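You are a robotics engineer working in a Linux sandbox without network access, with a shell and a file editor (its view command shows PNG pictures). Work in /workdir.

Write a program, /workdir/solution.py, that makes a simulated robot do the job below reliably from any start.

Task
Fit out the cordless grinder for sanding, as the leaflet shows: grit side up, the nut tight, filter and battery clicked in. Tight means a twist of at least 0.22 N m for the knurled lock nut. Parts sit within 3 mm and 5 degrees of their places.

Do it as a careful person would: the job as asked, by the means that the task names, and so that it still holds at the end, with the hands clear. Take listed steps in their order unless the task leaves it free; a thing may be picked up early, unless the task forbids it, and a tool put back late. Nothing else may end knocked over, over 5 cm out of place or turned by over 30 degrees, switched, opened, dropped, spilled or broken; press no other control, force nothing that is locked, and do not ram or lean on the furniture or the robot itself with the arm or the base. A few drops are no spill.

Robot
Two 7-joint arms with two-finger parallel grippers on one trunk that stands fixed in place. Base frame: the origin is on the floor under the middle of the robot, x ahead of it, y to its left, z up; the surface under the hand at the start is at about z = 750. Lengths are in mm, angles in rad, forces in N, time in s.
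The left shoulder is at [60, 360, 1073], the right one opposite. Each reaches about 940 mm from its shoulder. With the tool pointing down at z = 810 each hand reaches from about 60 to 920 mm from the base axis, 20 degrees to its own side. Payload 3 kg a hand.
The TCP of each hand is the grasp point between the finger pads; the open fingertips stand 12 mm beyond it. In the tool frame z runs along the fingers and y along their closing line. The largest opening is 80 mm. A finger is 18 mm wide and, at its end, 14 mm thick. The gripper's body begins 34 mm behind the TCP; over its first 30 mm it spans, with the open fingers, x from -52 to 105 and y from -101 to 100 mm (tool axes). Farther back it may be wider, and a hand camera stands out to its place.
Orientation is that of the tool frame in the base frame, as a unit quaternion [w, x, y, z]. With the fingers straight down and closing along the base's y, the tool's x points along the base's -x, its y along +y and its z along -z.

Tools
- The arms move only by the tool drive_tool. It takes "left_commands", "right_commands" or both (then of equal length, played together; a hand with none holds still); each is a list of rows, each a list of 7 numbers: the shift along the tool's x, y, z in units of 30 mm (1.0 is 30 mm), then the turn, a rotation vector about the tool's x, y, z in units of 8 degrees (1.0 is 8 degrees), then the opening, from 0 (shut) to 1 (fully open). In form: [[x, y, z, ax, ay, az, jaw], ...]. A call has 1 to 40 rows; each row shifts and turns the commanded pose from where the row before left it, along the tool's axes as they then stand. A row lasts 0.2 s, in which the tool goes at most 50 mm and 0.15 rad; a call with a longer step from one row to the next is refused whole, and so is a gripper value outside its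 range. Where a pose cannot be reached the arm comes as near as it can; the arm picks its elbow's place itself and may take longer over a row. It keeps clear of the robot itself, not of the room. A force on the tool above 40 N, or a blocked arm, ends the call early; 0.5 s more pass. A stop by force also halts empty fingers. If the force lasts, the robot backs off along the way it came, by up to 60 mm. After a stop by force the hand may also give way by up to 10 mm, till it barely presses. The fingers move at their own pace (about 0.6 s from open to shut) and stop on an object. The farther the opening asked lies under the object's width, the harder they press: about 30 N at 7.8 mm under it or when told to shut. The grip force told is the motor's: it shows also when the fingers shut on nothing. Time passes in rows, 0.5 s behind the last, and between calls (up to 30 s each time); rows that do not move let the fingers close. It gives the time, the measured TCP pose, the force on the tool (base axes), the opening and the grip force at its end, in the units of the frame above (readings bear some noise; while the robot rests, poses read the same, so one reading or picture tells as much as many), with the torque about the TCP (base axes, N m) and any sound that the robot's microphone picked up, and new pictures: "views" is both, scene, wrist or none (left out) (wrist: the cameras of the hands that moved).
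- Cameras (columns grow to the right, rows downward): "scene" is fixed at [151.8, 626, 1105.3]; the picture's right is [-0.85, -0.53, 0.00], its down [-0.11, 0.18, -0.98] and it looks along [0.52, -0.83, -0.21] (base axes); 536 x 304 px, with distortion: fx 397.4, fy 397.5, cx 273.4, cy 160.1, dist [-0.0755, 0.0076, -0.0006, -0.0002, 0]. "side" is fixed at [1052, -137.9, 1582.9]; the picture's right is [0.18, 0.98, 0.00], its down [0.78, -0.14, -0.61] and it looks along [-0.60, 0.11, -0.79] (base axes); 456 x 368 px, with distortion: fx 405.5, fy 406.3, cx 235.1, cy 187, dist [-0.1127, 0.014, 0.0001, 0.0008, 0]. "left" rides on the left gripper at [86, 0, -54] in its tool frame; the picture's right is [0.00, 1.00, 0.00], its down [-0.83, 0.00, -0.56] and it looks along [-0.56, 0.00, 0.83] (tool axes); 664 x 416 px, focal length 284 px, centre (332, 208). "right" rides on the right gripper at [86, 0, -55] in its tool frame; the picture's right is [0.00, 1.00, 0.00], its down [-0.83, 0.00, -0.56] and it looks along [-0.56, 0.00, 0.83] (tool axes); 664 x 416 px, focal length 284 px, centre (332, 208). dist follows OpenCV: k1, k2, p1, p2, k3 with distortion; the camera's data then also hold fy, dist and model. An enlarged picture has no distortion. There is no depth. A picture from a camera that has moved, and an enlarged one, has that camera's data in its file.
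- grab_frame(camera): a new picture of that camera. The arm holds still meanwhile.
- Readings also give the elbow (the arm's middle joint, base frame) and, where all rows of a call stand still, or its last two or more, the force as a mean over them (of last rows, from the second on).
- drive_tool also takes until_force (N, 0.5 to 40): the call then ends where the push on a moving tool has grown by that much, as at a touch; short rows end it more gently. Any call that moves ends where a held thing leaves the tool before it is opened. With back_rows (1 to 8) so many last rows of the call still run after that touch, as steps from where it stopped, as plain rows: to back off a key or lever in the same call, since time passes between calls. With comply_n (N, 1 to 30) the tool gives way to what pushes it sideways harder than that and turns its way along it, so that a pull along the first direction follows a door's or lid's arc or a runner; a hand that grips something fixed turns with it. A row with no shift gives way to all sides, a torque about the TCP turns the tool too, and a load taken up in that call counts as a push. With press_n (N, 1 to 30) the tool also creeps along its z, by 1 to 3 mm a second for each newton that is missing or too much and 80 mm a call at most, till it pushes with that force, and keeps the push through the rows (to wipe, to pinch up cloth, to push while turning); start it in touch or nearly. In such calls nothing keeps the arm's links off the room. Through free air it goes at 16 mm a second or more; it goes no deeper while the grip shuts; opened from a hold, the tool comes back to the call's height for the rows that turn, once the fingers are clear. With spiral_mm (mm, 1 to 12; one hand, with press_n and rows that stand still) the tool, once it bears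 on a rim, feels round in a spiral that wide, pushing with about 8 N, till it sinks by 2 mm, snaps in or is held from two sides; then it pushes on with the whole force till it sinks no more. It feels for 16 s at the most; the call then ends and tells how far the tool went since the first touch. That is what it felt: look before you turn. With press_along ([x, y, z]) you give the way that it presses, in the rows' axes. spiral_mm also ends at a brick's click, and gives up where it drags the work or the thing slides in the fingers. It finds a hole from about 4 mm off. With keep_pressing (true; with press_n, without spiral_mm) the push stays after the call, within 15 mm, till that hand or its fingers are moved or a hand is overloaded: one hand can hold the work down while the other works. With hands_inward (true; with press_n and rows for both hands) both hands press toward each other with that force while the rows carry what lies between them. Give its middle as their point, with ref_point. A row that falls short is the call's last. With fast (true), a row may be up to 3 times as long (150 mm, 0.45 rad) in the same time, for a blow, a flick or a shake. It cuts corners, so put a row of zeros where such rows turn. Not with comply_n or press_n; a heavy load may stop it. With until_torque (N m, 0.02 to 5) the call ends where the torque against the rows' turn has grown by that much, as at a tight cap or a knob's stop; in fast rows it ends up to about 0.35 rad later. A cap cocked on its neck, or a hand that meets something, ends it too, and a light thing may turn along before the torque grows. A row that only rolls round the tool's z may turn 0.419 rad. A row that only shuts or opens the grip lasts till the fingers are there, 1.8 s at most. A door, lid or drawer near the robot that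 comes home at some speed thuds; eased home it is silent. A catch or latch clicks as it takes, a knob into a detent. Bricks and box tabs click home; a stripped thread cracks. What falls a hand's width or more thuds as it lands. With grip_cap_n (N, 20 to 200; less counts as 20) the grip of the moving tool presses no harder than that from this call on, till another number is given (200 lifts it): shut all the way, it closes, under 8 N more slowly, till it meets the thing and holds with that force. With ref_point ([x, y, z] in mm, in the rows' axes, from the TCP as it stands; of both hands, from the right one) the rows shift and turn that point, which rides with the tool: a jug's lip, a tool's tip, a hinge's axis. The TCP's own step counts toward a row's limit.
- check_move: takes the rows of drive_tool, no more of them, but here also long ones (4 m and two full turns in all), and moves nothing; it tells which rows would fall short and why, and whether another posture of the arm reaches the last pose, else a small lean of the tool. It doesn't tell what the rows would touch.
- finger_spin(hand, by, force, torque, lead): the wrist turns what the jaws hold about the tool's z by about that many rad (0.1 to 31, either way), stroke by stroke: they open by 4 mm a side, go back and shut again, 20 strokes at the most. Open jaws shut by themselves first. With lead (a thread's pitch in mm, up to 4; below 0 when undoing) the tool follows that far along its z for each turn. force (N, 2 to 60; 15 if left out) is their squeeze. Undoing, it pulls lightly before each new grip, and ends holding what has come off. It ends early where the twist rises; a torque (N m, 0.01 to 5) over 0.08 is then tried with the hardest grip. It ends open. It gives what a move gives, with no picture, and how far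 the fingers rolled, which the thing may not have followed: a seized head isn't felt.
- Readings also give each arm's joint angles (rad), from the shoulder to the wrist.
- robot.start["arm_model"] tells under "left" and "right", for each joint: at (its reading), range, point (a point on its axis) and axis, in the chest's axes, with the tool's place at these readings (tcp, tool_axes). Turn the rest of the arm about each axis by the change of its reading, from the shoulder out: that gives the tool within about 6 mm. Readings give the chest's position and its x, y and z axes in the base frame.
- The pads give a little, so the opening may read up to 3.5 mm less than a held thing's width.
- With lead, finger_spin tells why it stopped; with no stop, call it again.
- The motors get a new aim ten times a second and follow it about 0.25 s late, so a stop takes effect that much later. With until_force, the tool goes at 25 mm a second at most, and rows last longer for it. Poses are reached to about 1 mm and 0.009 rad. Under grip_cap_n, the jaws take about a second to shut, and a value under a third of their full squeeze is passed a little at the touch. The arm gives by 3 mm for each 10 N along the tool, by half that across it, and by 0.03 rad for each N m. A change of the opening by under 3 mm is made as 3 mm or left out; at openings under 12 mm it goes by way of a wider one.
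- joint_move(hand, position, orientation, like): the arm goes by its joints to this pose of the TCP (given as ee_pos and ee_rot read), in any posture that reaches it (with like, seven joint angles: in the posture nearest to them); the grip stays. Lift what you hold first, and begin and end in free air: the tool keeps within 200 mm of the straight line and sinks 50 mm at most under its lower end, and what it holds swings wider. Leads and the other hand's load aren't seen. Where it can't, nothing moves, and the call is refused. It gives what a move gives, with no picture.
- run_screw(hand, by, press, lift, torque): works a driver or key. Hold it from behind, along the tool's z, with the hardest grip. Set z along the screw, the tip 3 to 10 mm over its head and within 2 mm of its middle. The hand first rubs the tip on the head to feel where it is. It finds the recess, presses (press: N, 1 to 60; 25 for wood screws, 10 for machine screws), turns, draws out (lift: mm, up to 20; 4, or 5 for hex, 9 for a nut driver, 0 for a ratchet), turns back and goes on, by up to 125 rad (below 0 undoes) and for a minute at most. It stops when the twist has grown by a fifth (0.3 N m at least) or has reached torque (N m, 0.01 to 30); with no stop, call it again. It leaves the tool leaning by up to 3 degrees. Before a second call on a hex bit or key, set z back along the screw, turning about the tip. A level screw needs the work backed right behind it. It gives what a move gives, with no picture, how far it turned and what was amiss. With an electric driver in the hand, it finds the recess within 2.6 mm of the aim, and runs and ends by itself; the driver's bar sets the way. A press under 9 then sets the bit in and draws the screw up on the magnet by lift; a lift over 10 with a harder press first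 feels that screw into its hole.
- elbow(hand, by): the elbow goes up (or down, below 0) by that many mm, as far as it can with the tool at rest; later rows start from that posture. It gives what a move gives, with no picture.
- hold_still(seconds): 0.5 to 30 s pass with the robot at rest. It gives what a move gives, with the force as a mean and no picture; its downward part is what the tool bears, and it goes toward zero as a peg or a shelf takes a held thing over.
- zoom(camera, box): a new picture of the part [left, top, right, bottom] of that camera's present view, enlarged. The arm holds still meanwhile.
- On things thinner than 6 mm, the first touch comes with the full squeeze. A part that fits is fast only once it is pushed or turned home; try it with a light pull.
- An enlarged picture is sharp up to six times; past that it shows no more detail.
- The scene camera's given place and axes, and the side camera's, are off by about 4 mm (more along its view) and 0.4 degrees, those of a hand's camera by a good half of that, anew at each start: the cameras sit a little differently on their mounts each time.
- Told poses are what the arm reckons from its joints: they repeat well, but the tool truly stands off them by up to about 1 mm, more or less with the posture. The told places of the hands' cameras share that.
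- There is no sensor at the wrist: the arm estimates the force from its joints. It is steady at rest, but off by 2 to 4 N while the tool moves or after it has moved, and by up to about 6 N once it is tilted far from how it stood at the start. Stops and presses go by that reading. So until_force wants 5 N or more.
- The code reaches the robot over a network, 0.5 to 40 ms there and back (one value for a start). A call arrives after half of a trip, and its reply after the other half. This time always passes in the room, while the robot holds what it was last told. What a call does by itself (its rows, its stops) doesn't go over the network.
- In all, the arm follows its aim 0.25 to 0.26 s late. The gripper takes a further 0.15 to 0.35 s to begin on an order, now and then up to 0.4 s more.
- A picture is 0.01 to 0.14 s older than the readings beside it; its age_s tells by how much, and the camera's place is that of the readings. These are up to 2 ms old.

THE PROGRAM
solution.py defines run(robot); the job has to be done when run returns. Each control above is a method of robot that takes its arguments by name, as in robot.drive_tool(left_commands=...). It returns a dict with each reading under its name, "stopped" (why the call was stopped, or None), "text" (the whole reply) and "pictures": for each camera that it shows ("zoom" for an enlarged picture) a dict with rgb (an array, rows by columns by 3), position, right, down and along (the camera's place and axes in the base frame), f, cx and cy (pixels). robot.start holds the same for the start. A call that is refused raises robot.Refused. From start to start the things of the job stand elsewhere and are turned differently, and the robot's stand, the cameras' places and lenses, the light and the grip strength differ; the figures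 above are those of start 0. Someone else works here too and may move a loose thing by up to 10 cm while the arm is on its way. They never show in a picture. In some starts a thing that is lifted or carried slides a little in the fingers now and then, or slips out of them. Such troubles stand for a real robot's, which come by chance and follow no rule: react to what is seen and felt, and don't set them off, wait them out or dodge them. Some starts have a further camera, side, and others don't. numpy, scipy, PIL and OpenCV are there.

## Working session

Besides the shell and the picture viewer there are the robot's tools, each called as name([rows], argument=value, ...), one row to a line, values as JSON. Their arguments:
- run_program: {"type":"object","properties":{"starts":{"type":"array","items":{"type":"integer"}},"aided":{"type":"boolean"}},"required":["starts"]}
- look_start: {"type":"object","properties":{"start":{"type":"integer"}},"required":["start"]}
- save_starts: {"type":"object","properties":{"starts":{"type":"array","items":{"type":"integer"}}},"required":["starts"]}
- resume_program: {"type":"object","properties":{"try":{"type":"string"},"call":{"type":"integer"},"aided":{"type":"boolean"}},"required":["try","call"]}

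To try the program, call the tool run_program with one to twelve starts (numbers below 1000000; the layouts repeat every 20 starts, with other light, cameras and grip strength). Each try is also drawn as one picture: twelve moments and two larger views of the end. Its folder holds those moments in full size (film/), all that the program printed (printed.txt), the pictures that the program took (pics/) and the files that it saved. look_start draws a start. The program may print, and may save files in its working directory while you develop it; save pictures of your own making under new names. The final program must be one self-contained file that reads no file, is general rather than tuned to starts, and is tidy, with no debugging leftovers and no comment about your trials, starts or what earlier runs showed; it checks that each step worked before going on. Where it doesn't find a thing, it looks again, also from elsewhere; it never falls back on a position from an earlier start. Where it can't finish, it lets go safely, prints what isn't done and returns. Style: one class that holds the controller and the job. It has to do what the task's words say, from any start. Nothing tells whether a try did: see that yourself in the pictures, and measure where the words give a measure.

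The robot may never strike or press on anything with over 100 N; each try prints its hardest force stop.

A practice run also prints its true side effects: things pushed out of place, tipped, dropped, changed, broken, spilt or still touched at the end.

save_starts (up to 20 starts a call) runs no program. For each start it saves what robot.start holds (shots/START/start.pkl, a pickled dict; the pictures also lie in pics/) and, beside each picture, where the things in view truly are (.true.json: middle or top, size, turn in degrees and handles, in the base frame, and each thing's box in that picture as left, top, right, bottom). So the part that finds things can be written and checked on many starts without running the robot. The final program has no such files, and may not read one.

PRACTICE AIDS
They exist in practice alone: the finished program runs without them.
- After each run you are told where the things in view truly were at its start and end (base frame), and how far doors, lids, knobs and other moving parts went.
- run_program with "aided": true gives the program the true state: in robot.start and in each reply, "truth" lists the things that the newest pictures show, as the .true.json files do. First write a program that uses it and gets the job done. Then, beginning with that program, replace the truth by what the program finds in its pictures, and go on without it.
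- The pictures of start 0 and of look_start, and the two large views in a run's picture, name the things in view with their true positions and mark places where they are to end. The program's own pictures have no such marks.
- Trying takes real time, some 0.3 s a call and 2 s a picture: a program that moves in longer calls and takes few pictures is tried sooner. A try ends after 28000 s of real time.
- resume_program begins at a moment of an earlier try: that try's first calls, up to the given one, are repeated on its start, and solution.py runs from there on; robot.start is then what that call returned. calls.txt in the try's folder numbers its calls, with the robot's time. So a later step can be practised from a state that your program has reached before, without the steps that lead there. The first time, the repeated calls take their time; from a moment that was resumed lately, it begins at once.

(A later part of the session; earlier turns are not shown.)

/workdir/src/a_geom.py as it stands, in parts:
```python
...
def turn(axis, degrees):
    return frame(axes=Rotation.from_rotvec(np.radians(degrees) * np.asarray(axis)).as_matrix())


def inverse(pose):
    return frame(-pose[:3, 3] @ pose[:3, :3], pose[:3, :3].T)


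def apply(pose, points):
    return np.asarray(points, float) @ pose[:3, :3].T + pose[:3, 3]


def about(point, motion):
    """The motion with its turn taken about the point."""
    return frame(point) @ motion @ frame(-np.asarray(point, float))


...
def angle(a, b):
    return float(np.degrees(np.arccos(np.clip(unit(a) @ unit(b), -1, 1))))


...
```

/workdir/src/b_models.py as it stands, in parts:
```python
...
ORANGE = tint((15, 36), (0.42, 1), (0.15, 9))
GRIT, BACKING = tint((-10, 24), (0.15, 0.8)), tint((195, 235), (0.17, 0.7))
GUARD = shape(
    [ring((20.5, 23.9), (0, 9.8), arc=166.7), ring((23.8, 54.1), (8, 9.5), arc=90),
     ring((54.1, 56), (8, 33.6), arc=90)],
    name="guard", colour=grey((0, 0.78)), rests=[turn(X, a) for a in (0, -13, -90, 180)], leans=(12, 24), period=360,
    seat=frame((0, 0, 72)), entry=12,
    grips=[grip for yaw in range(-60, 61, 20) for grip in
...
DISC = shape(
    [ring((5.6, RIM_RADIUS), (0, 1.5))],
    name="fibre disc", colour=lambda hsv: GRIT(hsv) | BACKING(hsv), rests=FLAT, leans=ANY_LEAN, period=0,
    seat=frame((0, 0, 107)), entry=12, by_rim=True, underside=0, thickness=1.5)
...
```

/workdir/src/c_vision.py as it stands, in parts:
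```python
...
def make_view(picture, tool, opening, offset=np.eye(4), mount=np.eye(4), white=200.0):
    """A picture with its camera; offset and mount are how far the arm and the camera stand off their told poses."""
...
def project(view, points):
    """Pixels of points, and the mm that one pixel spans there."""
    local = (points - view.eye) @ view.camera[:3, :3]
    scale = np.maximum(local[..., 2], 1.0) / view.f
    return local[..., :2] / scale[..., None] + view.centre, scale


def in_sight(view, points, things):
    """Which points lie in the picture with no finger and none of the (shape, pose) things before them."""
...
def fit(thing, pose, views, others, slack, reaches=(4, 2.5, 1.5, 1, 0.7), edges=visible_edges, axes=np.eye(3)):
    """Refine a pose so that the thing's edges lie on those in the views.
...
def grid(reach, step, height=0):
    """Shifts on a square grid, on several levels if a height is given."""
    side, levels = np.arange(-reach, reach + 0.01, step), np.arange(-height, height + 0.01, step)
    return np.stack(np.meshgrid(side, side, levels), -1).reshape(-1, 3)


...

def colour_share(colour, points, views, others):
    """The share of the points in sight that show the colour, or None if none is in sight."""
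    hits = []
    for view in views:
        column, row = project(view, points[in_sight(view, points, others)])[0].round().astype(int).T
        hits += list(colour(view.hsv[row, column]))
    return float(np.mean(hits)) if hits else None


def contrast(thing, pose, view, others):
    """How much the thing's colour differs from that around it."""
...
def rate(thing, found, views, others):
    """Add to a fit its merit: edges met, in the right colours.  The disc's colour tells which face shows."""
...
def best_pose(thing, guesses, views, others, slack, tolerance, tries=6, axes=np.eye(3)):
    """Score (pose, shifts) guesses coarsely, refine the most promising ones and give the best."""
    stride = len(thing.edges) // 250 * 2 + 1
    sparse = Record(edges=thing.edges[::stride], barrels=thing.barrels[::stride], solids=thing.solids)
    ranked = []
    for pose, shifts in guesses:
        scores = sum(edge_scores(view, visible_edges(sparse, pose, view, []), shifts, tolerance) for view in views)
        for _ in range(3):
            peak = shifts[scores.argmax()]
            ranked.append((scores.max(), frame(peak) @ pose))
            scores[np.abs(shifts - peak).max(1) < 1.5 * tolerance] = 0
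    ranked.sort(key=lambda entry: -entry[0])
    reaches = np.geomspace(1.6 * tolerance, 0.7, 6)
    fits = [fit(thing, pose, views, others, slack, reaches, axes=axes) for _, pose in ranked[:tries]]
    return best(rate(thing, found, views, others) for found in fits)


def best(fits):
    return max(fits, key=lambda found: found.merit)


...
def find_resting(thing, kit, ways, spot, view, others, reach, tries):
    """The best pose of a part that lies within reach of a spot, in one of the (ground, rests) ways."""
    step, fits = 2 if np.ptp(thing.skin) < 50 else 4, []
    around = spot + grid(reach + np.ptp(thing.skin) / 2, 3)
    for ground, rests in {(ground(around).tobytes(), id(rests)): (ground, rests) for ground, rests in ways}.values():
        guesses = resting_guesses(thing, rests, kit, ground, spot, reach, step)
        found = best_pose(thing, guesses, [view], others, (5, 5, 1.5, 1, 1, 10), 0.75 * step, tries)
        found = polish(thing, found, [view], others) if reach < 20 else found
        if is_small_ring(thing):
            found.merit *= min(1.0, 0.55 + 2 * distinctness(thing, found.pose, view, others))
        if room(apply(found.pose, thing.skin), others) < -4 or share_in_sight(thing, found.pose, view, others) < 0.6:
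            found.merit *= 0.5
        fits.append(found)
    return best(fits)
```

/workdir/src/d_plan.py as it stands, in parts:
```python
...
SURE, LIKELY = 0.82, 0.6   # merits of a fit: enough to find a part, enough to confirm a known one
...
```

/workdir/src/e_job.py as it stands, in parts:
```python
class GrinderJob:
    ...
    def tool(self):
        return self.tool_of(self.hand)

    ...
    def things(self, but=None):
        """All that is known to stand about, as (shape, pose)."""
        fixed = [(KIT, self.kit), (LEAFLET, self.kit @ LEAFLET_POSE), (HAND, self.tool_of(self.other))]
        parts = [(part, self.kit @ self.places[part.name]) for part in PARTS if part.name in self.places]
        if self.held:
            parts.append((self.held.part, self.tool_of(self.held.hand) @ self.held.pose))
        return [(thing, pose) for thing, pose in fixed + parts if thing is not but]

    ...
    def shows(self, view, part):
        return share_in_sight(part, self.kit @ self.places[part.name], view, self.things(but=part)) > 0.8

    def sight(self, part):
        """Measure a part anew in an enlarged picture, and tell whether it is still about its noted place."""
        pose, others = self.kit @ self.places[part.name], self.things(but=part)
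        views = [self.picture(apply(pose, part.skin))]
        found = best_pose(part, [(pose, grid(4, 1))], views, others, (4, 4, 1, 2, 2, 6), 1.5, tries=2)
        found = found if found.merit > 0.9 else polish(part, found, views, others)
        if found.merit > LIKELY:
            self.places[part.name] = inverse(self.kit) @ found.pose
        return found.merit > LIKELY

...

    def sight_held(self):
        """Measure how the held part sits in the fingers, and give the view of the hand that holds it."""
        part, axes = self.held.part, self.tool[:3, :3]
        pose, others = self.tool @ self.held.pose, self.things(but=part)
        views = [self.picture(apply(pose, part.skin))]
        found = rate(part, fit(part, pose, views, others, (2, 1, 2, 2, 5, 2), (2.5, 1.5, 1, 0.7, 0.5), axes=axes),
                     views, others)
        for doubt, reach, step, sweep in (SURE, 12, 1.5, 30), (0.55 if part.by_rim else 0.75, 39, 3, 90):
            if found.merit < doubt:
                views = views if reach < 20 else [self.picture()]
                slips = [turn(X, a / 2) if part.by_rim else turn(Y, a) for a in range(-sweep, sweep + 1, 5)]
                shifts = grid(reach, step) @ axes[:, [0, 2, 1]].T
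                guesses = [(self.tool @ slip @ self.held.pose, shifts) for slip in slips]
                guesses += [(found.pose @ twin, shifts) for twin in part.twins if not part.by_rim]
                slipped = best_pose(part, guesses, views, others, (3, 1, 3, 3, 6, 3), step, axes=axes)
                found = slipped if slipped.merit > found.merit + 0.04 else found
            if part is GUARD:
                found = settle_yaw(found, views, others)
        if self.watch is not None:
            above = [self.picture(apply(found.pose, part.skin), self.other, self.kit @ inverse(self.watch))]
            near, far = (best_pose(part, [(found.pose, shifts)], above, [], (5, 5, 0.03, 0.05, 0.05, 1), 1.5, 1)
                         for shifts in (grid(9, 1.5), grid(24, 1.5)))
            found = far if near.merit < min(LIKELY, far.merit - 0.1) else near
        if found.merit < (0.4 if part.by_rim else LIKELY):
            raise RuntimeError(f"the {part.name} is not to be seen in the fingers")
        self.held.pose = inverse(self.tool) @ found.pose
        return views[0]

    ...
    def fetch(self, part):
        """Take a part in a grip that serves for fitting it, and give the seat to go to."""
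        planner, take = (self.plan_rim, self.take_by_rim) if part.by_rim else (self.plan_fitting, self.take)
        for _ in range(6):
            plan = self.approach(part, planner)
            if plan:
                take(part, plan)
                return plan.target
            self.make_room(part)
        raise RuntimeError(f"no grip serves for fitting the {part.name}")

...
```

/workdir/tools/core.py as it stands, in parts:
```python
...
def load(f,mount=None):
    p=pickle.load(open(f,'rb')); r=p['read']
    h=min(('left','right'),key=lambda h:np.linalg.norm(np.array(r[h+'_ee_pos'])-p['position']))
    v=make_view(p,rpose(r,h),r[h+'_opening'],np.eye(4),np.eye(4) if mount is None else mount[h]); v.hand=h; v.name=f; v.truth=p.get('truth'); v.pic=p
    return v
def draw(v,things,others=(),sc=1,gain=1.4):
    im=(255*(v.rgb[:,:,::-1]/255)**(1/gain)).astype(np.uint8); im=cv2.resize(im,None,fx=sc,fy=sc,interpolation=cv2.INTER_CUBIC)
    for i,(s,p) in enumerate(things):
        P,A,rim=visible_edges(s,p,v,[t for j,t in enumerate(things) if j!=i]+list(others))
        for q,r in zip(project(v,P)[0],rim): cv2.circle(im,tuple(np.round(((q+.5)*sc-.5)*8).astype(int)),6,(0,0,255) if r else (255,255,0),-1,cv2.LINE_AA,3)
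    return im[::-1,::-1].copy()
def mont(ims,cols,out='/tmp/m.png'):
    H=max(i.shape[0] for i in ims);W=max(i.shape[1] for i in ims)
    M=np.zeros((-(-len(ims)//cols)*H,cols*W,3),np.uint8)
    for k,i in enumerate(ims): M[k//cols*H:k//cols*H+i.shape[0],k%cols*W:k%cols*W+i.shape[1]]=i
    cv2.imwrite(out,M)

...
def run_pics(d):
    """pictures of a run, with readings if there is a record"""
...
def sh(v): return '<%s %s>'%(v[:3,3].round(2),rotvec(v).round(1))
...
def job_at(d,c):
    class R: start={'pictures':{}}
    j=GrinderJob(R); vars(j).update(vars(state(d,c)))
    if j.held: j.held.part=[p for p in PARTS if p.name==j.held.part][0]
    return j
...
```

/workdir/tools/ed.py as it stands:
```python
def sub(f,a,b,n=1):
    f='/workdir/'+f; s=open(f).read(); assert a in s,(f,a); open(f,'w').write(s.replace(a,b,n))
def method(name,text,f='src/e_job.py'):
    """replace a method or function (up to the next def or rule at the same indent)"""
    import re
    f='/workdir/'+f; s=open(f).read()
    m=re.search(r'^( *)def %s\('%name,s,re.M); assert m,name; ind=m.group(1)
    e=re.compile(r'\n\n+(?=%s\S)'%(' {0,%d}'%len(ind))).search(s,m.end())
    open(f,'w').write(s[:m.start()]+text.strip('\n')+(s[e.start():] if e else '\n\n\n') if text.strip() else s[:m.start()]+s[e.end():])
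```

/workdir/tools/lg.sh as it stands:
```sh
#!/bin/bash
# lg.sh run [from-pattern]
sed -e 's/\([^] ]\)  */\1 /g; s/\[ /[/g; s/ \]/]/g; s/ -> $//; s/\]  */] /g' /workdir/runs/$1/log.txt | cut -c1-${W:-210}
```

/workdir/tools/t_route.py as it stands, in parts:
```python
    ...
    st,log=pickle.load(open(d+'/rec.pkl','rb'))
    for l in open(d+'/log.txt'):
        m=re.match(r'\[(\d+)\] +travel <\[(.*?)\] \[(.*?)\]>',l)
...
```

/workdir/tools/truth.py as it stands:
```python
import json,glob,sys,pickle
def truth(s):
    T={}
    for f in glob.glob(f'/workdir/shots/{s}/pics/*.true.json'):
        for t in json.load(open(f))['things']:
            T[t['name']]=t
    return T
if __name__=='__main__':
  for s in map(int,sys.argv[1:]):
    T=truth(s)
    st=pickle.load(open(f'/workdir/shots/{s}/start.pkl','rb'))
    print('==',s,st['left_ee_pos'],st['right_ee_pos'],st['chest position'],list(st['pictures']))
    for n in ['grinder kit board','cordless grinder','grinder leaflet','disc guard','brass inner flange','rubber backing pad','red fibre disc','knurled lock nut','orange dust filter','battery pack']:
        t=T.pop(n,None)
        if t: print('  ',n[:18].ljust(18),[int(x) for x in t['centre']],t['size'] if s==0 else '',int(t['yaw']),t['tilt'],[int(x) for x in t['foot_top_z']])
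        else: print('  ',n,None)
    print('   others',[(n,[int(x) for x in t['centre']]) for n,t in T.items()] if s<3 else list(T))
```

View /tmp/m.png

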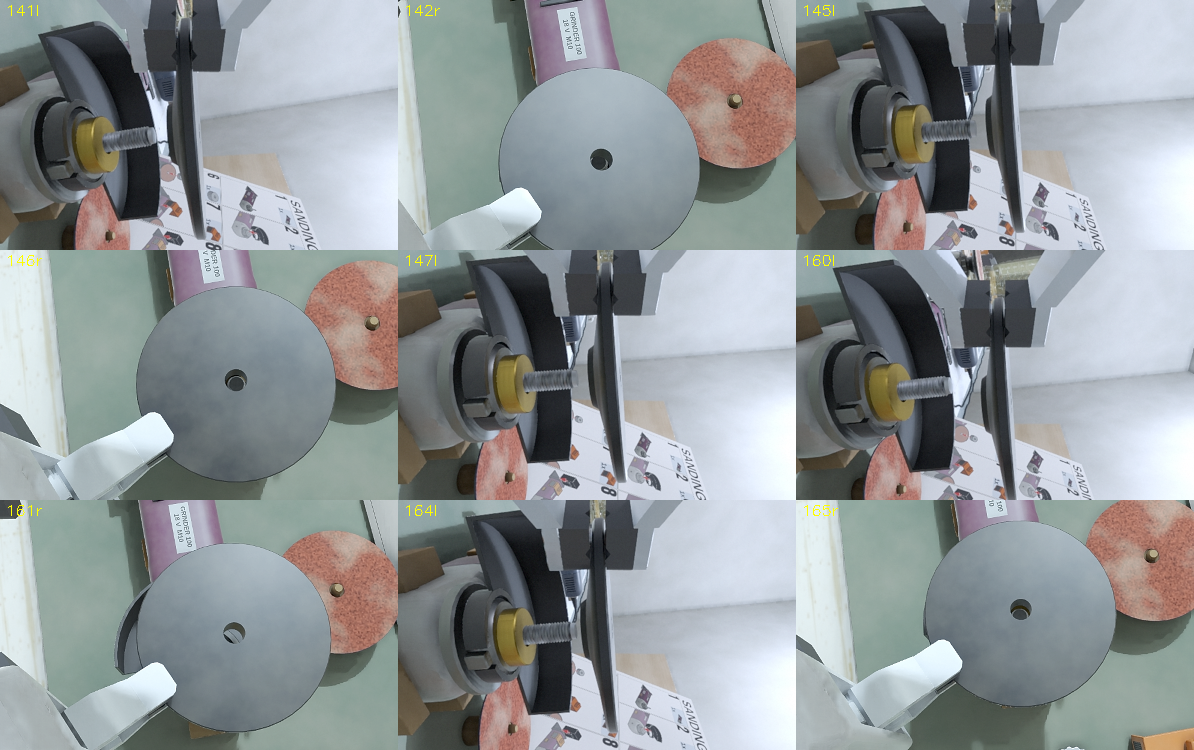

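```bash
cd /workdir && cat > /tmp/t1.py <<'E'
exec(open('/workdir/tools/core.py').read())
d='/workdir/runs/047_start77'; P={q.call:q for q in run_pics(d)}
ims=[]
for c in (140,144,146,159,163):
    j=job_at(d,c); n=[c]
    def picture(around=None,hand=None,offset=np.eye(4)):
        n[0]+=1; q=P[n[0]]; p=dict(q.p); p['rgb']=cv2.imread(q.file)[:,:,::-1]
        return make_view(p,q.tool,q.opening,offset,**j.cameras[q.hand])
    part=j.held.part; axes=j.tool[:3,:3]; pose=j.tool@j.held.pose; others=j.things(but=part)
    v=picture()
    f=rate(part,fit(part,pose,[v],others,(2,1,2,2,5,2),(2.5,1.5,1,.7,.5),axes=axes),[v],others)
    print(c,'prior',sh(j.held.pose),'fit',sh(inverse(j.tool)@f.pose),round(f.merit,2),f.count)
    slips=[turn(X,a/2) for a in range(-30,31,5)]; shifts=grid(12,1.5)@axes[:,[0,2,1]].T
    s=best_pose(part,[(j.tool@sl@j.held.pose,shifts) for sl in slips],[v],others,(3,1,3,3,6,3),1.5,axes=axes)
    print('   slipped',sh(inverse(j.tool)@s.pose),round(s.merit,2),s.count)
    ims+= [draw(v,[(part,f.pose)],others,1)[:,150:500],draw(v,[(part,s.pose)],others,1)[:,150:500]]
mont(ims,4)
E
python3 /tmp/t1.py
```

```text
140 prior <[-4.73  1.12 56.67] [ 79.2 -79.2  61.8]> fit <[-4.46  1.33 57.3 ] [ 78.7 -78.1  62.9]> 0.49 154
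   slipped <[-15.91   8.76  68.35] [ 73.1 -73.6  65.7]> 0.71 166
144 prior <[-2.1  11.32 57.  ] [ 73.1 -73.5  65.6]> fit <[-1.86 11.11 57.6 ] [ 73.7 -74.1  65.2]> 0.4 164
   slipped <[-13.77  17.21  43.75] [ 68.2 -71.7  65.8]> 0.73 84
146 prior <[-2.1  11.32 57.  ] [ 73.1 -73.5  65.6]> fit <[-2.57 11.1  56.7 ] [ 73.8 -74.1  65.3]> 0.41 161
   slipped <[-6.39  8.95 43.8 ] [ 75.  -75.1  64.6]> 0.74 140
159 prior <[-6.39  8.95 43.8 ] [ 75.1 -75.   64.5]> fit <[-6.7   9.39 42.82] [ 75.  -74.7  64.8]> 0.69 160
   slipped <[-13.68   9.03  45.1 ] [ 74.7 -74.5  65. ]> 0.75 149
163 prior <[-0.94  7.72 53.85] [ 74.7 -74.4  64.9]> fit <[-0.62  7.77 53.39] [ 74.2 -74.8  64.3]> 0.65 163
   slipped <[-0.23  9.6  40.87] [ 71.9 -73.1  65.2]> 0.8 159
```

View /tmp/m.png

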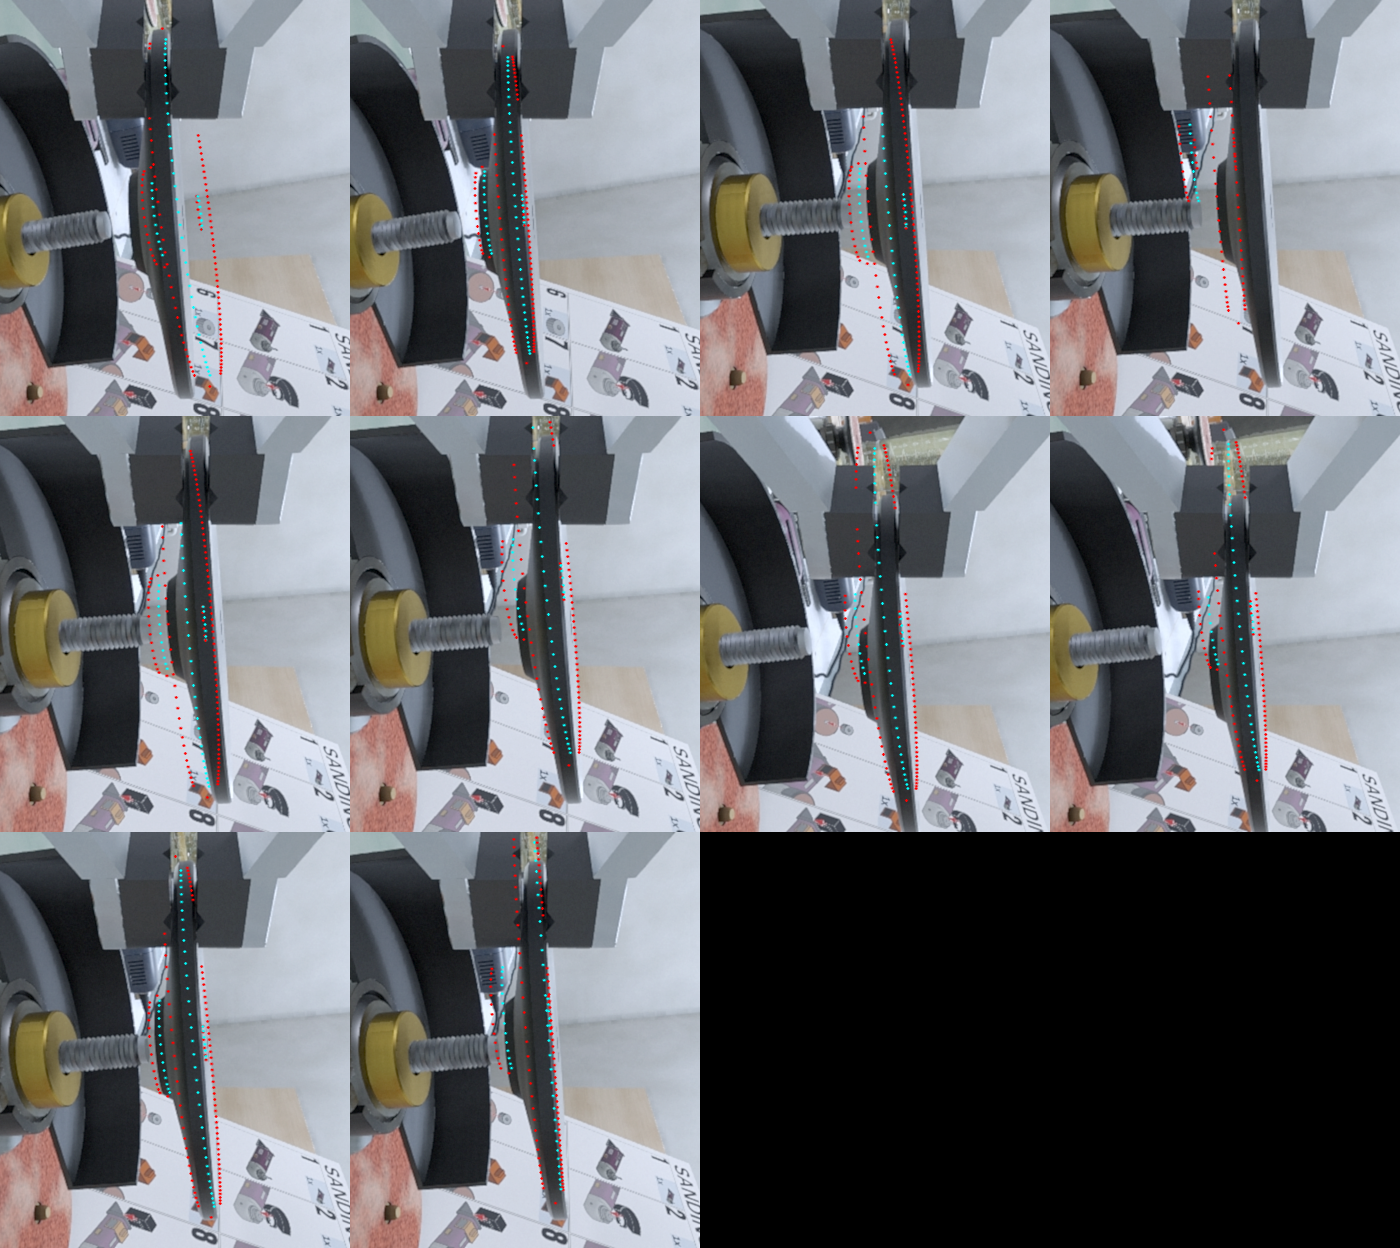

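```bash
cd /workdir && cat > tools/t_joint.py <<'E'
exec(open('/workdir/tools/core.py').read())
def joint(j,views):
    part=j.held.part; axes=j.tool[:3,:3]; pose=j.tool@j.held.pose; others=[]
    f=rate(part,fit(part,pose,views,others,(2,1,2,2,5,2),(2.5,1.5,1,.7,.5),axes=axes),views,others)
    m0=f.merit
    if f.merit<SURE+.1:
        slips=[turn(X,a/2) for a in range(-30,31,5)]; shifts=grid(12,1.5)@axes[:,[0,2,1]].T
        s=best_pose(part,[(j.tool@sl@j.held.pose,shifts) for sl in slips],views,others,(3,1,3,3,6,3),1.5,axes=axes)
        f=s if s.merit>f.merit+.04 else f
    w=best_pose(part,[(f.pose,grid(9,1.5))],views[1:],[],(5,5,.03,.05,.05,1),1.5,1)
    return m0,f,w
ims=[]
for run in sys.argv[1:]:
    d='/workdir/runs/'+run; P={q.call:q for q in run_pics(d)}; S=pickle.load(open(d+'/states.pkl','rb')); last={}
    for c in sorted(P):
        if c+1 in P and P[c].zoom and P[c+1].zoom and P[c].hand!=P[c+1].hand:
            j=job_at(d,c-1)
            if j.watch is None or not j.held: continue
            part=j.held.part
            if part.name in last: j.held.pose=last[part.name]
            def pic(q,offset=np.eye(4)):
                p=dict(q.p); p['rgb']=cv2.imread(q.file)[:,:,::-1]
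                return make_view(p,q.tool,q.opening,offset,**j.cameras[q.hand])
            views=[pic(P[c]),pic(P[c+1],j.kit@inverse(j.watch))]
            m0,f,w=joint(j,views); last[part.name]=inverse(j.tool)@w.pose
            old=job_at(d,c+1)
            def t(p): return '%s tilt %.1f %.1f'%(p[:3,3].round(1),*np.degrees(p[[0,2],2]))
            print(run[-2:],c,part.name[-4:],'o%.1f m0 %.2f joint %.2f w %.2f'%(j.opening,m0,f.merit,w.merit),t(last[part.name]),'dw',(w.pose-f.pose)[:2,3].round(1),'| old',t(old.held.pose) if old.held else '')
            ims.append(draw(views[0],[(part,f.pose)],[],1)[:,200:450])
mont(ims[:18],6)
E
python3 tools/t_joint.py 047_start77 047_start56
```

```text
77 141  pad o5.3 m0 0.40 joint 0.79 w 0.80 [-0.9  8.4 55.8] tilt -1.8 -5.0 dw [0.  0.1] | old [-2.1 11.3 57. ] tilt -0.7 -5.7
77 145  pad o5.3 m0 0.76 joint 0.89 w 0.88 [-0.2  6.3 54.3] tilt -0.6 -5.7 dw [-0.  0.] | old [-2.1 11.3 57. ] tilt -0.7 -5.7
77 146  pad o5.3 m0 0.80 joint 0.88 w 0.92 [-0.1  5.8 55. ] tilt -0.6 -5.8 dw [ 0.4 -0.5] | old [-6.4  8.9 43.8] tilt -0.5 -8.0
77 160  pad o5.3 m0 0.83 joint 0.83 w 0.85 [-0.9  6.7 53.5] tilt -0.6 -5.5 dw [-0.4  0.1] | old [-0.9  7.7 53.8] tilt -0.4 -7.4
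77 164  pad o5.3 m0 0.88 joint 0.88 w 0.87 [-0.7  6.8 53. ] tilt -0.5 -5.4 dw [-0.  0.] | old [-1.1  8.  53.6] tilt -1.7 -4.8
77 169  pad o5.3 m0 0.85 joint 0.85 w 0.85 [-0.8  6.7 53. ] tilt -0.5 -5.4 dw [-0.1  0.1] | old [-1.1  8.4 53.6] tilt -1.6 -4.5
77 172  pad o5.3 m0 0.84 joint 0.84 w 0.85 [-0.9  6.8 53.4] tilt -0.5 -5.2 dw [0. 0.] | old 
77 213 disc o1.0 m0 0.93 joint 0.93 w 0.91 [ 0.7 -0.6 48.1] tilt 0.1 -0.1 dw [-0.  0.] | old [ 0.7 -0.7 48.1] tilt 0.2 -0.2
77 216 disc o1.0 m0 0.92 joint 0.92 w 0.91 [ 1.1 -0.7 48.1] tilt 0.2 -0.1 dw [-0.  0.] | old [ 1.1 -0.7 48.2] tilt 0.2 -0.1
77 227 disc o1.0 m0 0.91 joint 0.91 w 0.91 [ 1.2 -0.5 48.1] tilt 0.3 -0.3 dw [-0. -0.] | old [ 1.2 -0.5 48.2] tilt 0.2 -0.2
77 230 disc o1.0 m0 0.92 joint 0.92 w 0.91 [ 1.2 -0.6 48.1] tilt 0.2 -0.2 dw [ 0. -0.] | old 
56 169  pad o4.9 m0 0.46 joint 0.88 w 0.90 [ 5.5 -8.7 54.1] tilt 0.0 -3.4 dw [-0.  0.] | old [  5.6 -10.2  54. ] tilt -0.6 -2.0
56 173  pad o4.9 m0 0.83 joint 0.83 w 0.88 [ 5.  -8.8 53. ] tilt 0.3 -2.8 dw [-0.  0.] | old [ 4.7 -8.2 53.3] tilt -0.6 -3.5
56 177  pad o4.9 m0 0.90 joint 0.90 w 0.86 [ 5.2 -8.7 52.9] tilt -0.5 -3.5 dw [-0.1 -0. ] | old [ 4.9 -8.7 52.8] tilt -0.5 -3.5
56 180  pad o4.9 m0 0.86 joint 0.86 w 0.85 [ 4.7 -8.2 53.3] tilt -0.5 -3.7 dw [ 0.  -0.3] | old 
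56 219 disc o0.6 m0 0.93 joint 0.93 w 0.91 [ 0.7 -0.6 50.1] tilt 0.0 0.1 dw [-0.  0.] | old [ 0.7 -0.5 50. ] tilt 0.1 0.0
56 229 disc o0.6 m0 0.94 joint 0.94 w 0.92 [ 0.8 -1.1 50.3] tilt 0.0 0.2 dw [-0.  0.] | old [ 0.8 -1.  50.3] tilt 0.0 0.1
56 237 disc o0.6 m0 0.93 joint 0.93 w 0.92 [ 1.  -1.2 50.4] tilt -0.1 0.2 dw [ 0. -0.] | old [ 1.  -1.1 50.3] tilt 0.1 0.1
56 240 disc o0.6 m0 0.93 joint 0.93 w 0.92 [ 1.1 -0.8 50.2] tilt -0.1 0.1 dw [-0.  0.] | old 
```

View /tmp/m.png

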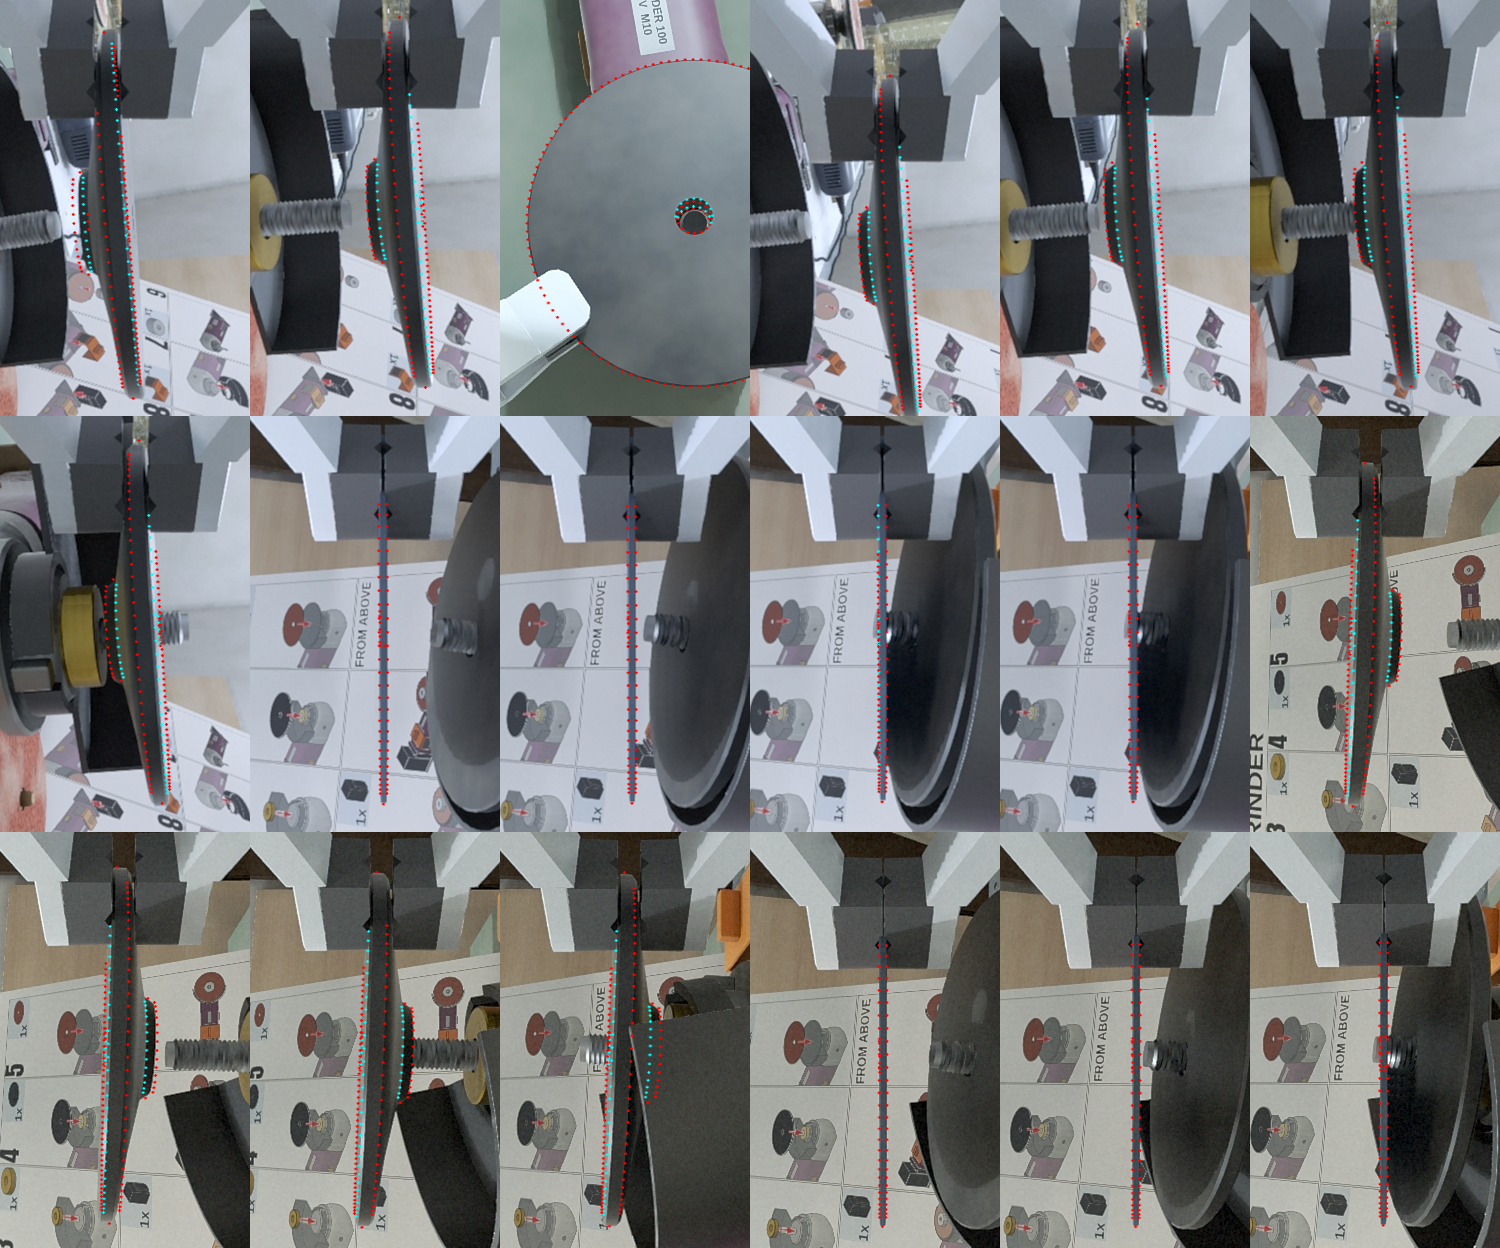

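```bash
cd /workdir && python3 - <<'E'
exec(open('tools/ed.py').read())
method('sight_held','''
    def sight_held(self):
        """Measure how the held part sits in the fingers, and give the view of the hand that holds it."""
        part, axes = self.held.part, self.tool[:3, :3]
        pose, others = self.tool @ self.held.pose, self.things(but=part) if self.watch is None else []
        views = [self.picture(apply(pose, part.skin))]
        if self.watch is not None:
            views.append(self.picture(apply(pose, part.skin), self.other, self.kit @ inverse(self.watch)))
        found = rate(part, fit(part, pose, views, others, (2, 1, 2, 2, 5, 2), (2.5, 1.5, 1, 0.7, 0.5), axes=axes),
                     views[0], others)
        for doubt, reach, step, sweep in (SURE, 12, 1.5, 30), (LIKELY if part.by_rim else 0.75, 39, 3, 90):
            if found.merit < doubt:
                views[0] = views[0] if reach < 20 else self.picture()
                slips = [turn(X, a / 2) if part.by_rim else turn(Y, a) for a in range(-sweep, sweep + 1, 5)]
                shifts = grid(reach, step, step * part.by_rim) @ axes[:, [0, 2, 1]].T
                guesses = [(self.tool @ slip @ self.held.pose, shifts) for slip in slips]
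                guesses += [(found.pose @ twin, shifts) for twin in part.twins if not part.by_rim]
                slipped = best_pose(part, guesses, views, others, (3, 1, 3, 3, 6, 3), step, axes=axes)
                found = slipped if slipped.merit > found.merit + 0.04 else found
            if part is GUARD:
                found = settle_yaw(found, views[0], others)
        if found.merit < (0.4 if part.by_rim and self.watch is None else LIKELY):
            raise RuntimeError(f"the {part.name} is not to be seen in the fingers")
        self.held.pose = inverse(self.tool) @ found.pose
        return views[0]
''')
V='src/c_vision.py'
method('colour_share','''
def colour_share(colour, points, view, others):
    """The share of the points in sight that show the colour, or None if none is in sight."""
    column, row = project(view, points[in_sight(view, points, others)])[0].round().astype(int).T
    return float(np.mean(colour(view.hsv[row, column]))) if len(row) else None
''',V)
method('rate','''
def rate(thing, found, view, others):
    """Add to a fit its merit: edges met, in the right colours.  The disc's colour tells which face shows."""
    found.merit = found.support * min(1.0, found.count / 30)
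    toward = view.eye - found.pose[:3, 3]
    slant = angle(toward, found.pose[:3, 2])
    if hasattr(thing, "colour") and not (thing.by_rim and 80 < slant < 100):
        skin = apply(found.pose, thing.skin)
        share = colour_share(thing.colour, skin, view, others) or 0
        if thing is DISC and share and (colour_share(GRIT, skin, view, others) > share / 2) != (slant < 90):
            found.pose = found.pose @ about(thing.middle, turn(X, 180))
        found.merit *= min(1.0, 0.3 + 1.4 * share)
        found.merit *= min(1.0, 0.5 + 0.8 * contrast(thing, found.pose, view, others))
    if hasattr(thing, "button"):
        facing = angle(toward, found.pose[:3, 1]) < 72
        share = colour_share(ORANGE, apply(found.pose, thing.button), view, others) if facing else None
        found.merit *= 1.0 if share is None else 0.75 + 0.3 * share
    return found
''',V)
sub(V,'return best(rate(thing, found, views, others) for found in fits)','return best(rate(thing, found, views[0], others) for found in fits)')
method('polish','''
def polish(thing, found, view, others):
    """Try for a clearly better fit from the twins of a pose, and from poses that are turned a little either way."""
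    turns = [about(thing.middle, turn(axis, degrees)) for degrees in (-16, 16, -8, 8, -8, 8)
             for axis in ((X, Y, Z) if thing.period else (X, Y))]
    for changes in [thing.twins, *([change] for change in turns), thing.twins]:
        tries = [fit(thing, found.pose @ change, [view], others, (5, 5, 3, 10, 10, 10), (5, 4, 3, 2, 1.5, 1, 0.7))
                 for change in changes]
        other = best([found] + [rate(thing, other, view, others) for other in tries])
        found = other if other.merit > found.merit + 0.03 else found
    return found
''',V)
method('settle_yaw','''
def settle_yaw(found, view, others):
    """The best of the guard's fits from poses turned about its axis, which only its few end edges tell apart."""
    fits = (fit(GUARD, found.pose @ turn(Z, yaw), [view], others, (1, 1, 1, 1, 1, 3), (1.5, 1, 0.7, 0.5))
            for yaw in np.arange(-10, 11, 2.5))
    return best(rate(GUARD, other, view, others) for other in fits)
''',V)
sub(V,'polish(thing, found, [view], others)','polish(thing, found, view, others)')
sub('src/e_job.py','''        views = [self.picture(apply(pose, part.skin))]
        found = best_pose(part, [(pose, grid(4, 1))], views, others, (4, 4, 1, 2, 2, 6), 1.5, tries=2)
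        found = found if found.merit > 0.9 else polish(part, found, views, others)
''','''        view = self.picture(apply(pose, part.skin))
        found = best_pose(part, [(pose, grid(4, 1))], [view], others, (4, 4, 1, 2, 2, 6), 1.5, tries=2)
        found = found if found.merit > 0.9 else polish(part, found, view, others)
''')
E
grep -n "rate(\|polish(\|settle_yaw(\|colour_share(" src/*.py | cut -c1-150
cat > tools/t_held.py <<'E'
# replay sight_held for rim parts on the pictures of runs
exec(open('/workdir/tools/core.py').read())
M=[]; _r=rate
def rate(*a):
    f=_r(*a); M.append(f.merit); return f
for run in sys.argv[1:]:
    d='/workdir/runs/'+run; P={q.call:q for q in run_pics(d)}; last={}; out={}
    for l in open(d+'/log.txt'):
        c=int(l[1:l.index(']')])
        if 'take_by_rim' in l: last={}
        if ' sight_held' not in l: continue
        j=job_at(d,c)
        if not j.held or not j.held.part.by_rim: continue
        part=j.held.part
        if part.name in last: j.held.pose=last[part.name]
        def picture(around=None,hand=None,offset=np.eye(4)):
            q=[P[k] for k in range(c+1,c+5) if k in P and P[k].hand==(hand or j.hand)][0]
            p=dict(q.p); p['rgb']=cv2.imread(q.file)[:,:,::-1]
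            return make_view(p,q.tool,q.opening,offset,**j.cameras[q.hand])
        j.picture=picture; M.clear(); t0=time.time()
        try: j.sight_held()
        except RuntimeError as e: print(c,e)
        p=last[part.name]=j.held.pose
        out.setdefault(part.name,[]).append('%d%s %.2f [%.1f %.1f %.1f] %.0f %.0f'%(c,'w' if j.watch is not None else '',max(M),*p[:3,3],*np.degrees(p[[0,2],2]))+(' %.0fs'%(time.time()-t0) if time.time()-t0>2 else ''))
    for k,v in out.items(): print(run[-2:],k[-4:],' | '.join(v))
E
python3 tools/t_held.py $(ls runs | grep 047_)
```

```text
src/c_vision.py:170:def colour_share(colour, points, view, others):
src/c_vision.py:191:def rate(thing, found, view, others):
src/c_vision.py:198:        share = colour_share(thing.colour, skin, view, others) or 0
src/c_vision.py:199:        if thing is DISC and share and (colour_share(GRIT, skin, view, others) > share / 2) != (slant < 90):
src/c_vision.py:205:        share = colour_share(ORANGE, apply(found.pose, thing.button), view, others) if facing else None
src/c_vision.py:224:    return best(rate(thing, found, views[0], others) for found in fits)
src/c_vision.py:231:def polish(thing, found, view, others):
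src/c_vision.py:238:        other = best([found] + [rate(thing, other, view, others) for other in tries])
src/c_vision.py:243:def settle_yaw(found, view, others):
src/c_vision.py:247:    return best(rate(GUARD, other, view, others) for other in fits)
src/c_vision.py:347:        found = polish(thing, found, view, others) if reach < 20 else found
src/e_job.py:286:        found = found if found.merit > 0.9 else polish(part, found, view, others)
src/e_job.py:339:        for number, spot in enumerate(np.vstack([spots, spots + (70, 45, 0), spots - (70, 45, 0)]), 1):
src/e_job.py:363:        found = rate(part, fit(part, pose, views, others, (2, 1, 2, 2, 5, 2), (2.5, 1.5, 1, 0.7, 0.5), axes=axes),
src/e_job.py:375:                found = settle_yaw(found, views[0], others)
src/e_job.py:407:            for index, (target, cost) in enumerate(targets):
51  pad 105 0.91 [0.5 2.0 51.3] -1 -13 | 118w 0.86 [0.5 2.5 50.9] -1 -12 | 128w 0.86 [0.3 2.7 50.7] -1 -12 | 132w 0.86 [0.4 2.9 50.7] -1 -12 | 135w 0.86 [0.3 3.0 51.0] -0 -11
51 disc 159 0.97 [0.8 -0.9 49.3] 0 -0 | 174w 0.87 [2.1 -1.6 49.1] -1 1 | 184w 0.89 [1.6 -1.7 48.9] -1 0 | 189w 0.90 [1.5 -1.7 48.7] -1 0 | 192w 0.92 [1.3 -1.3 48.6] -1 0
53  pad 119 0.89 [-4.5 1.3 58.7] -0 -13 | 132w 0.88 [0.5 5.3 50.9] -1 -8 | 142w 0.83 [0.5 5.2 51.6] -0 -8 | 147w 0.84 [0.0 5.3 51.9] -1 -8 | 150w 0.87 [0.4 5.5 51.3] -1 -7
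53 disc 186 0.97 [1.2 0.5 49.4] -0 -0 | 201w 0.93 [1.0 0.5 51.0] 0 -0 | 205w 0.94 [0.9 0.8 51.2] -0 -0 | 216w 0.94 [0.9 0.7 51.4] 0 -0 | 219w 0.94 [0.7 0.4 51.2] 0 -0
54  pad 103 0.94 [-0.9 1.7 52.3] -1 -13 | 117w 0.90 [-0.8 1.9 50.5] -0 -12 | 122w 0.89 [-0.5 2.6 50.8] -0 -12 | 133w 0.88 [-0.9 2.8 51.2] -0 -12 | 136w 0.88 [-0.8 2.4 51.2] -0 -12
54 disc 167 0.98 [0.0 -1.1 49.1] -0 0 | 181w 0.94 [0.2 -1.0 49.7] -0 0 | 191w 0.93 [0.4 -1.4 49.6] -0 0 | 195w 0.91 [0.3 -1.1 49.8] -0 -0 | 198w 0.92 [0.5 -0.6 49.6] -0 0
55  pad 109 0.86 [1.5 5.8 53.3] -0 -7 | 122w 0.85 [-0.3 6.8 50.1] 0 -7 | 128w 0.83 [-0.1 6.8 49.8] 0 -7 | 136w 0.85 [0.1 6.8 49.9] 0 -7 | 139w 0.82 [-0.1 6.9 49.7] -0 -6
55 disc 163 1.00 [0.6 -0.2 49.3] 0 -0 | 178w 0.92 [-1.5 -1.0 54.2] 0 0 | 188w 0.89 [-1.3 -1.0 54.0] 0 0 | 199w 0.84 [-1.5 -0.7 54.4] -0 0 | 202w 0.90 [-1.3 -0.7 54.1] -0 -0
56  pad 121 0.91 [-0.2 2.7 51.7] -0 -12 | 156 0.92 [6.8 -11.2 49.5] 1 -0 | 168w 0.89 [5.5 -8.7 54.1] -0 -3 | 172w 0.82 [5.1 -8.6 53.3] -0 -4 | 176w 0.90 [5.2 -8.7 53.0] -1 -4 | 179w 0.86 [4.9 -8.2 53.4] -0 -4
56 disc 204 0.99 [0.8 -1.1 49.5] 0 0 | 218w 0.94 [0.7 -0.6 50.1] 0 0 | 228w 0.94 [0.8 -1.1 50.3] 0 0 | 236w 0.93 [1.0 -1.2 50.4] -0 0 | 239w 0.93 [1.1 -0.8 50.2] -0 0
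59  pad 100 0.85 [-3.8 1.8 55.7] -0 -13 | 113w 0.84 [0.9 2.4 49.2] -0 -12 | 120w 0.83 [1.0 2.7 48.6] -0 -12 | 128w 0.84 [1.0 2.9 48.3] -0 -12 | 131w 0.85 [1.1 3.1 48.8] -0 -11
59 disc 154 0.99 [0.3 0.6 49.4] 0 -0 | 169w 0.89 [1.2 0.2 47.4] 0 -0 | 174w 0.92 [1.2 0.7 47.4] 0 -0 | 185w 0.92 [0.6 0.6 47.4] 0 -0 | 188w 0.91 [0.8 0.8 47.7] -0 -0
68  pad 98 0.91 [0.2 1.8 53.9] -1 -13 | 111w 0.88 [1.9 3.2 50.5] -1 -12 | 121w 0.83 [1.6 2.7 50.4] -1 -12 | 126w 0.85 [1.7 3.3 51.0] -1 -12 | 129w 0.85 [1.6 3.4 50.8] -1 -12
68 disc 152 0.99 [1.1 0.6 49.4] 0 -0 | 166w 0.93 [1.9 0.8 49.2] -0 -0 | 172w 0.92 [1.4 0.6 49.3] -0 -0 | 178w 0.93 [1.4 0.5 49.4] 0 -0 | 181w 0.93 [1.4 0.6 49.4] 0 -0
69  pad 108 0.87 [0.4 2.0 49.0] -0 -13 | 121w 0.85 [0.4 2.9 49.9] -1 -12 | 124w 0.85 [0.2 2.5 50.0] -0 -12 | 128w 0.85 [-0.0 2.8 50.2] -0 -12 | 131w 0.86 [0.2 3.2 50.2] -0 -12
77  pad 124 0.87 [1.4 1.4 50.2] -0 -13 | 140w 0.88 [-0.2 6.5 54.3] -0 -6 | 144w 0.89 [-0.2 6.3 54.3] -1 -6 | 146 0.92 [-0.3 6.2 54.5] -1 -6 | 159w 0.85 [-0.7 6.6 53.9] -1 -5 | 163w 0.88 [-0.7 6.8 53.0] -0 -5 | 168w 0.83 [-0.7 6.7 53.0] -1 -5 | 171w 0.84 [-0.8 6.8 53.4] -0 -5
77 disc 198 0.99 [0.3 -0.4 49.1] 0 -0 | 212w 0.93 [0.7 -0.6 48.1] 0 -0 | 215w 0.93 [1.1 -0.7 48.2] 0 -0 | 226w 0.91 [1.2 -0.5 48.2] 0 -0 | 229w 0.92 [1.2 -0.6 48.1] 0 -0
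81  pad 106 0.93 [-1.7 1.4 52.4] -0 -14 | 120w 0.90 [-0.8 2.3 51.2] -1 -13 | 123w 0.89 [-0.7 2.4 51.3] -0 -13 | 130w 0.88 [-0.5 2.6 51.4] -0 -13 | 133w 0.89 [-0.8 2.9 51.8] -0 -12
81 disc 156 0.94 [0.2 -0.4 49.2] -0 -0 | 170w 0.93 [0.5 -0.6 47.9] 0 0 | 173w 0.93 [0.5 -0.5 47.9] 0 -0 | 177w 0.93 [0.5 -0.4 47.9] 0 -0 | 180w 0.93 [0.5 -0.1 48.2] -0 -0
```

```bash
cd /workdir && for d in runs/047_* runs/040_*; do W=260 tools/lg.sh $(basename $d) | grep "left the tool\|heard" | grep -v snap | sed "s/^/$(basename $d | cut -c1-3,10-) /" | cut -c1-230; done; grep -l "dropped" runs/04*/printed.txt
```

```text
04756 [285] * right [-92.5 219. 151.] F [2.6 -1.5 -0.7] o 27.2 {'heard': 'thud'} 
```

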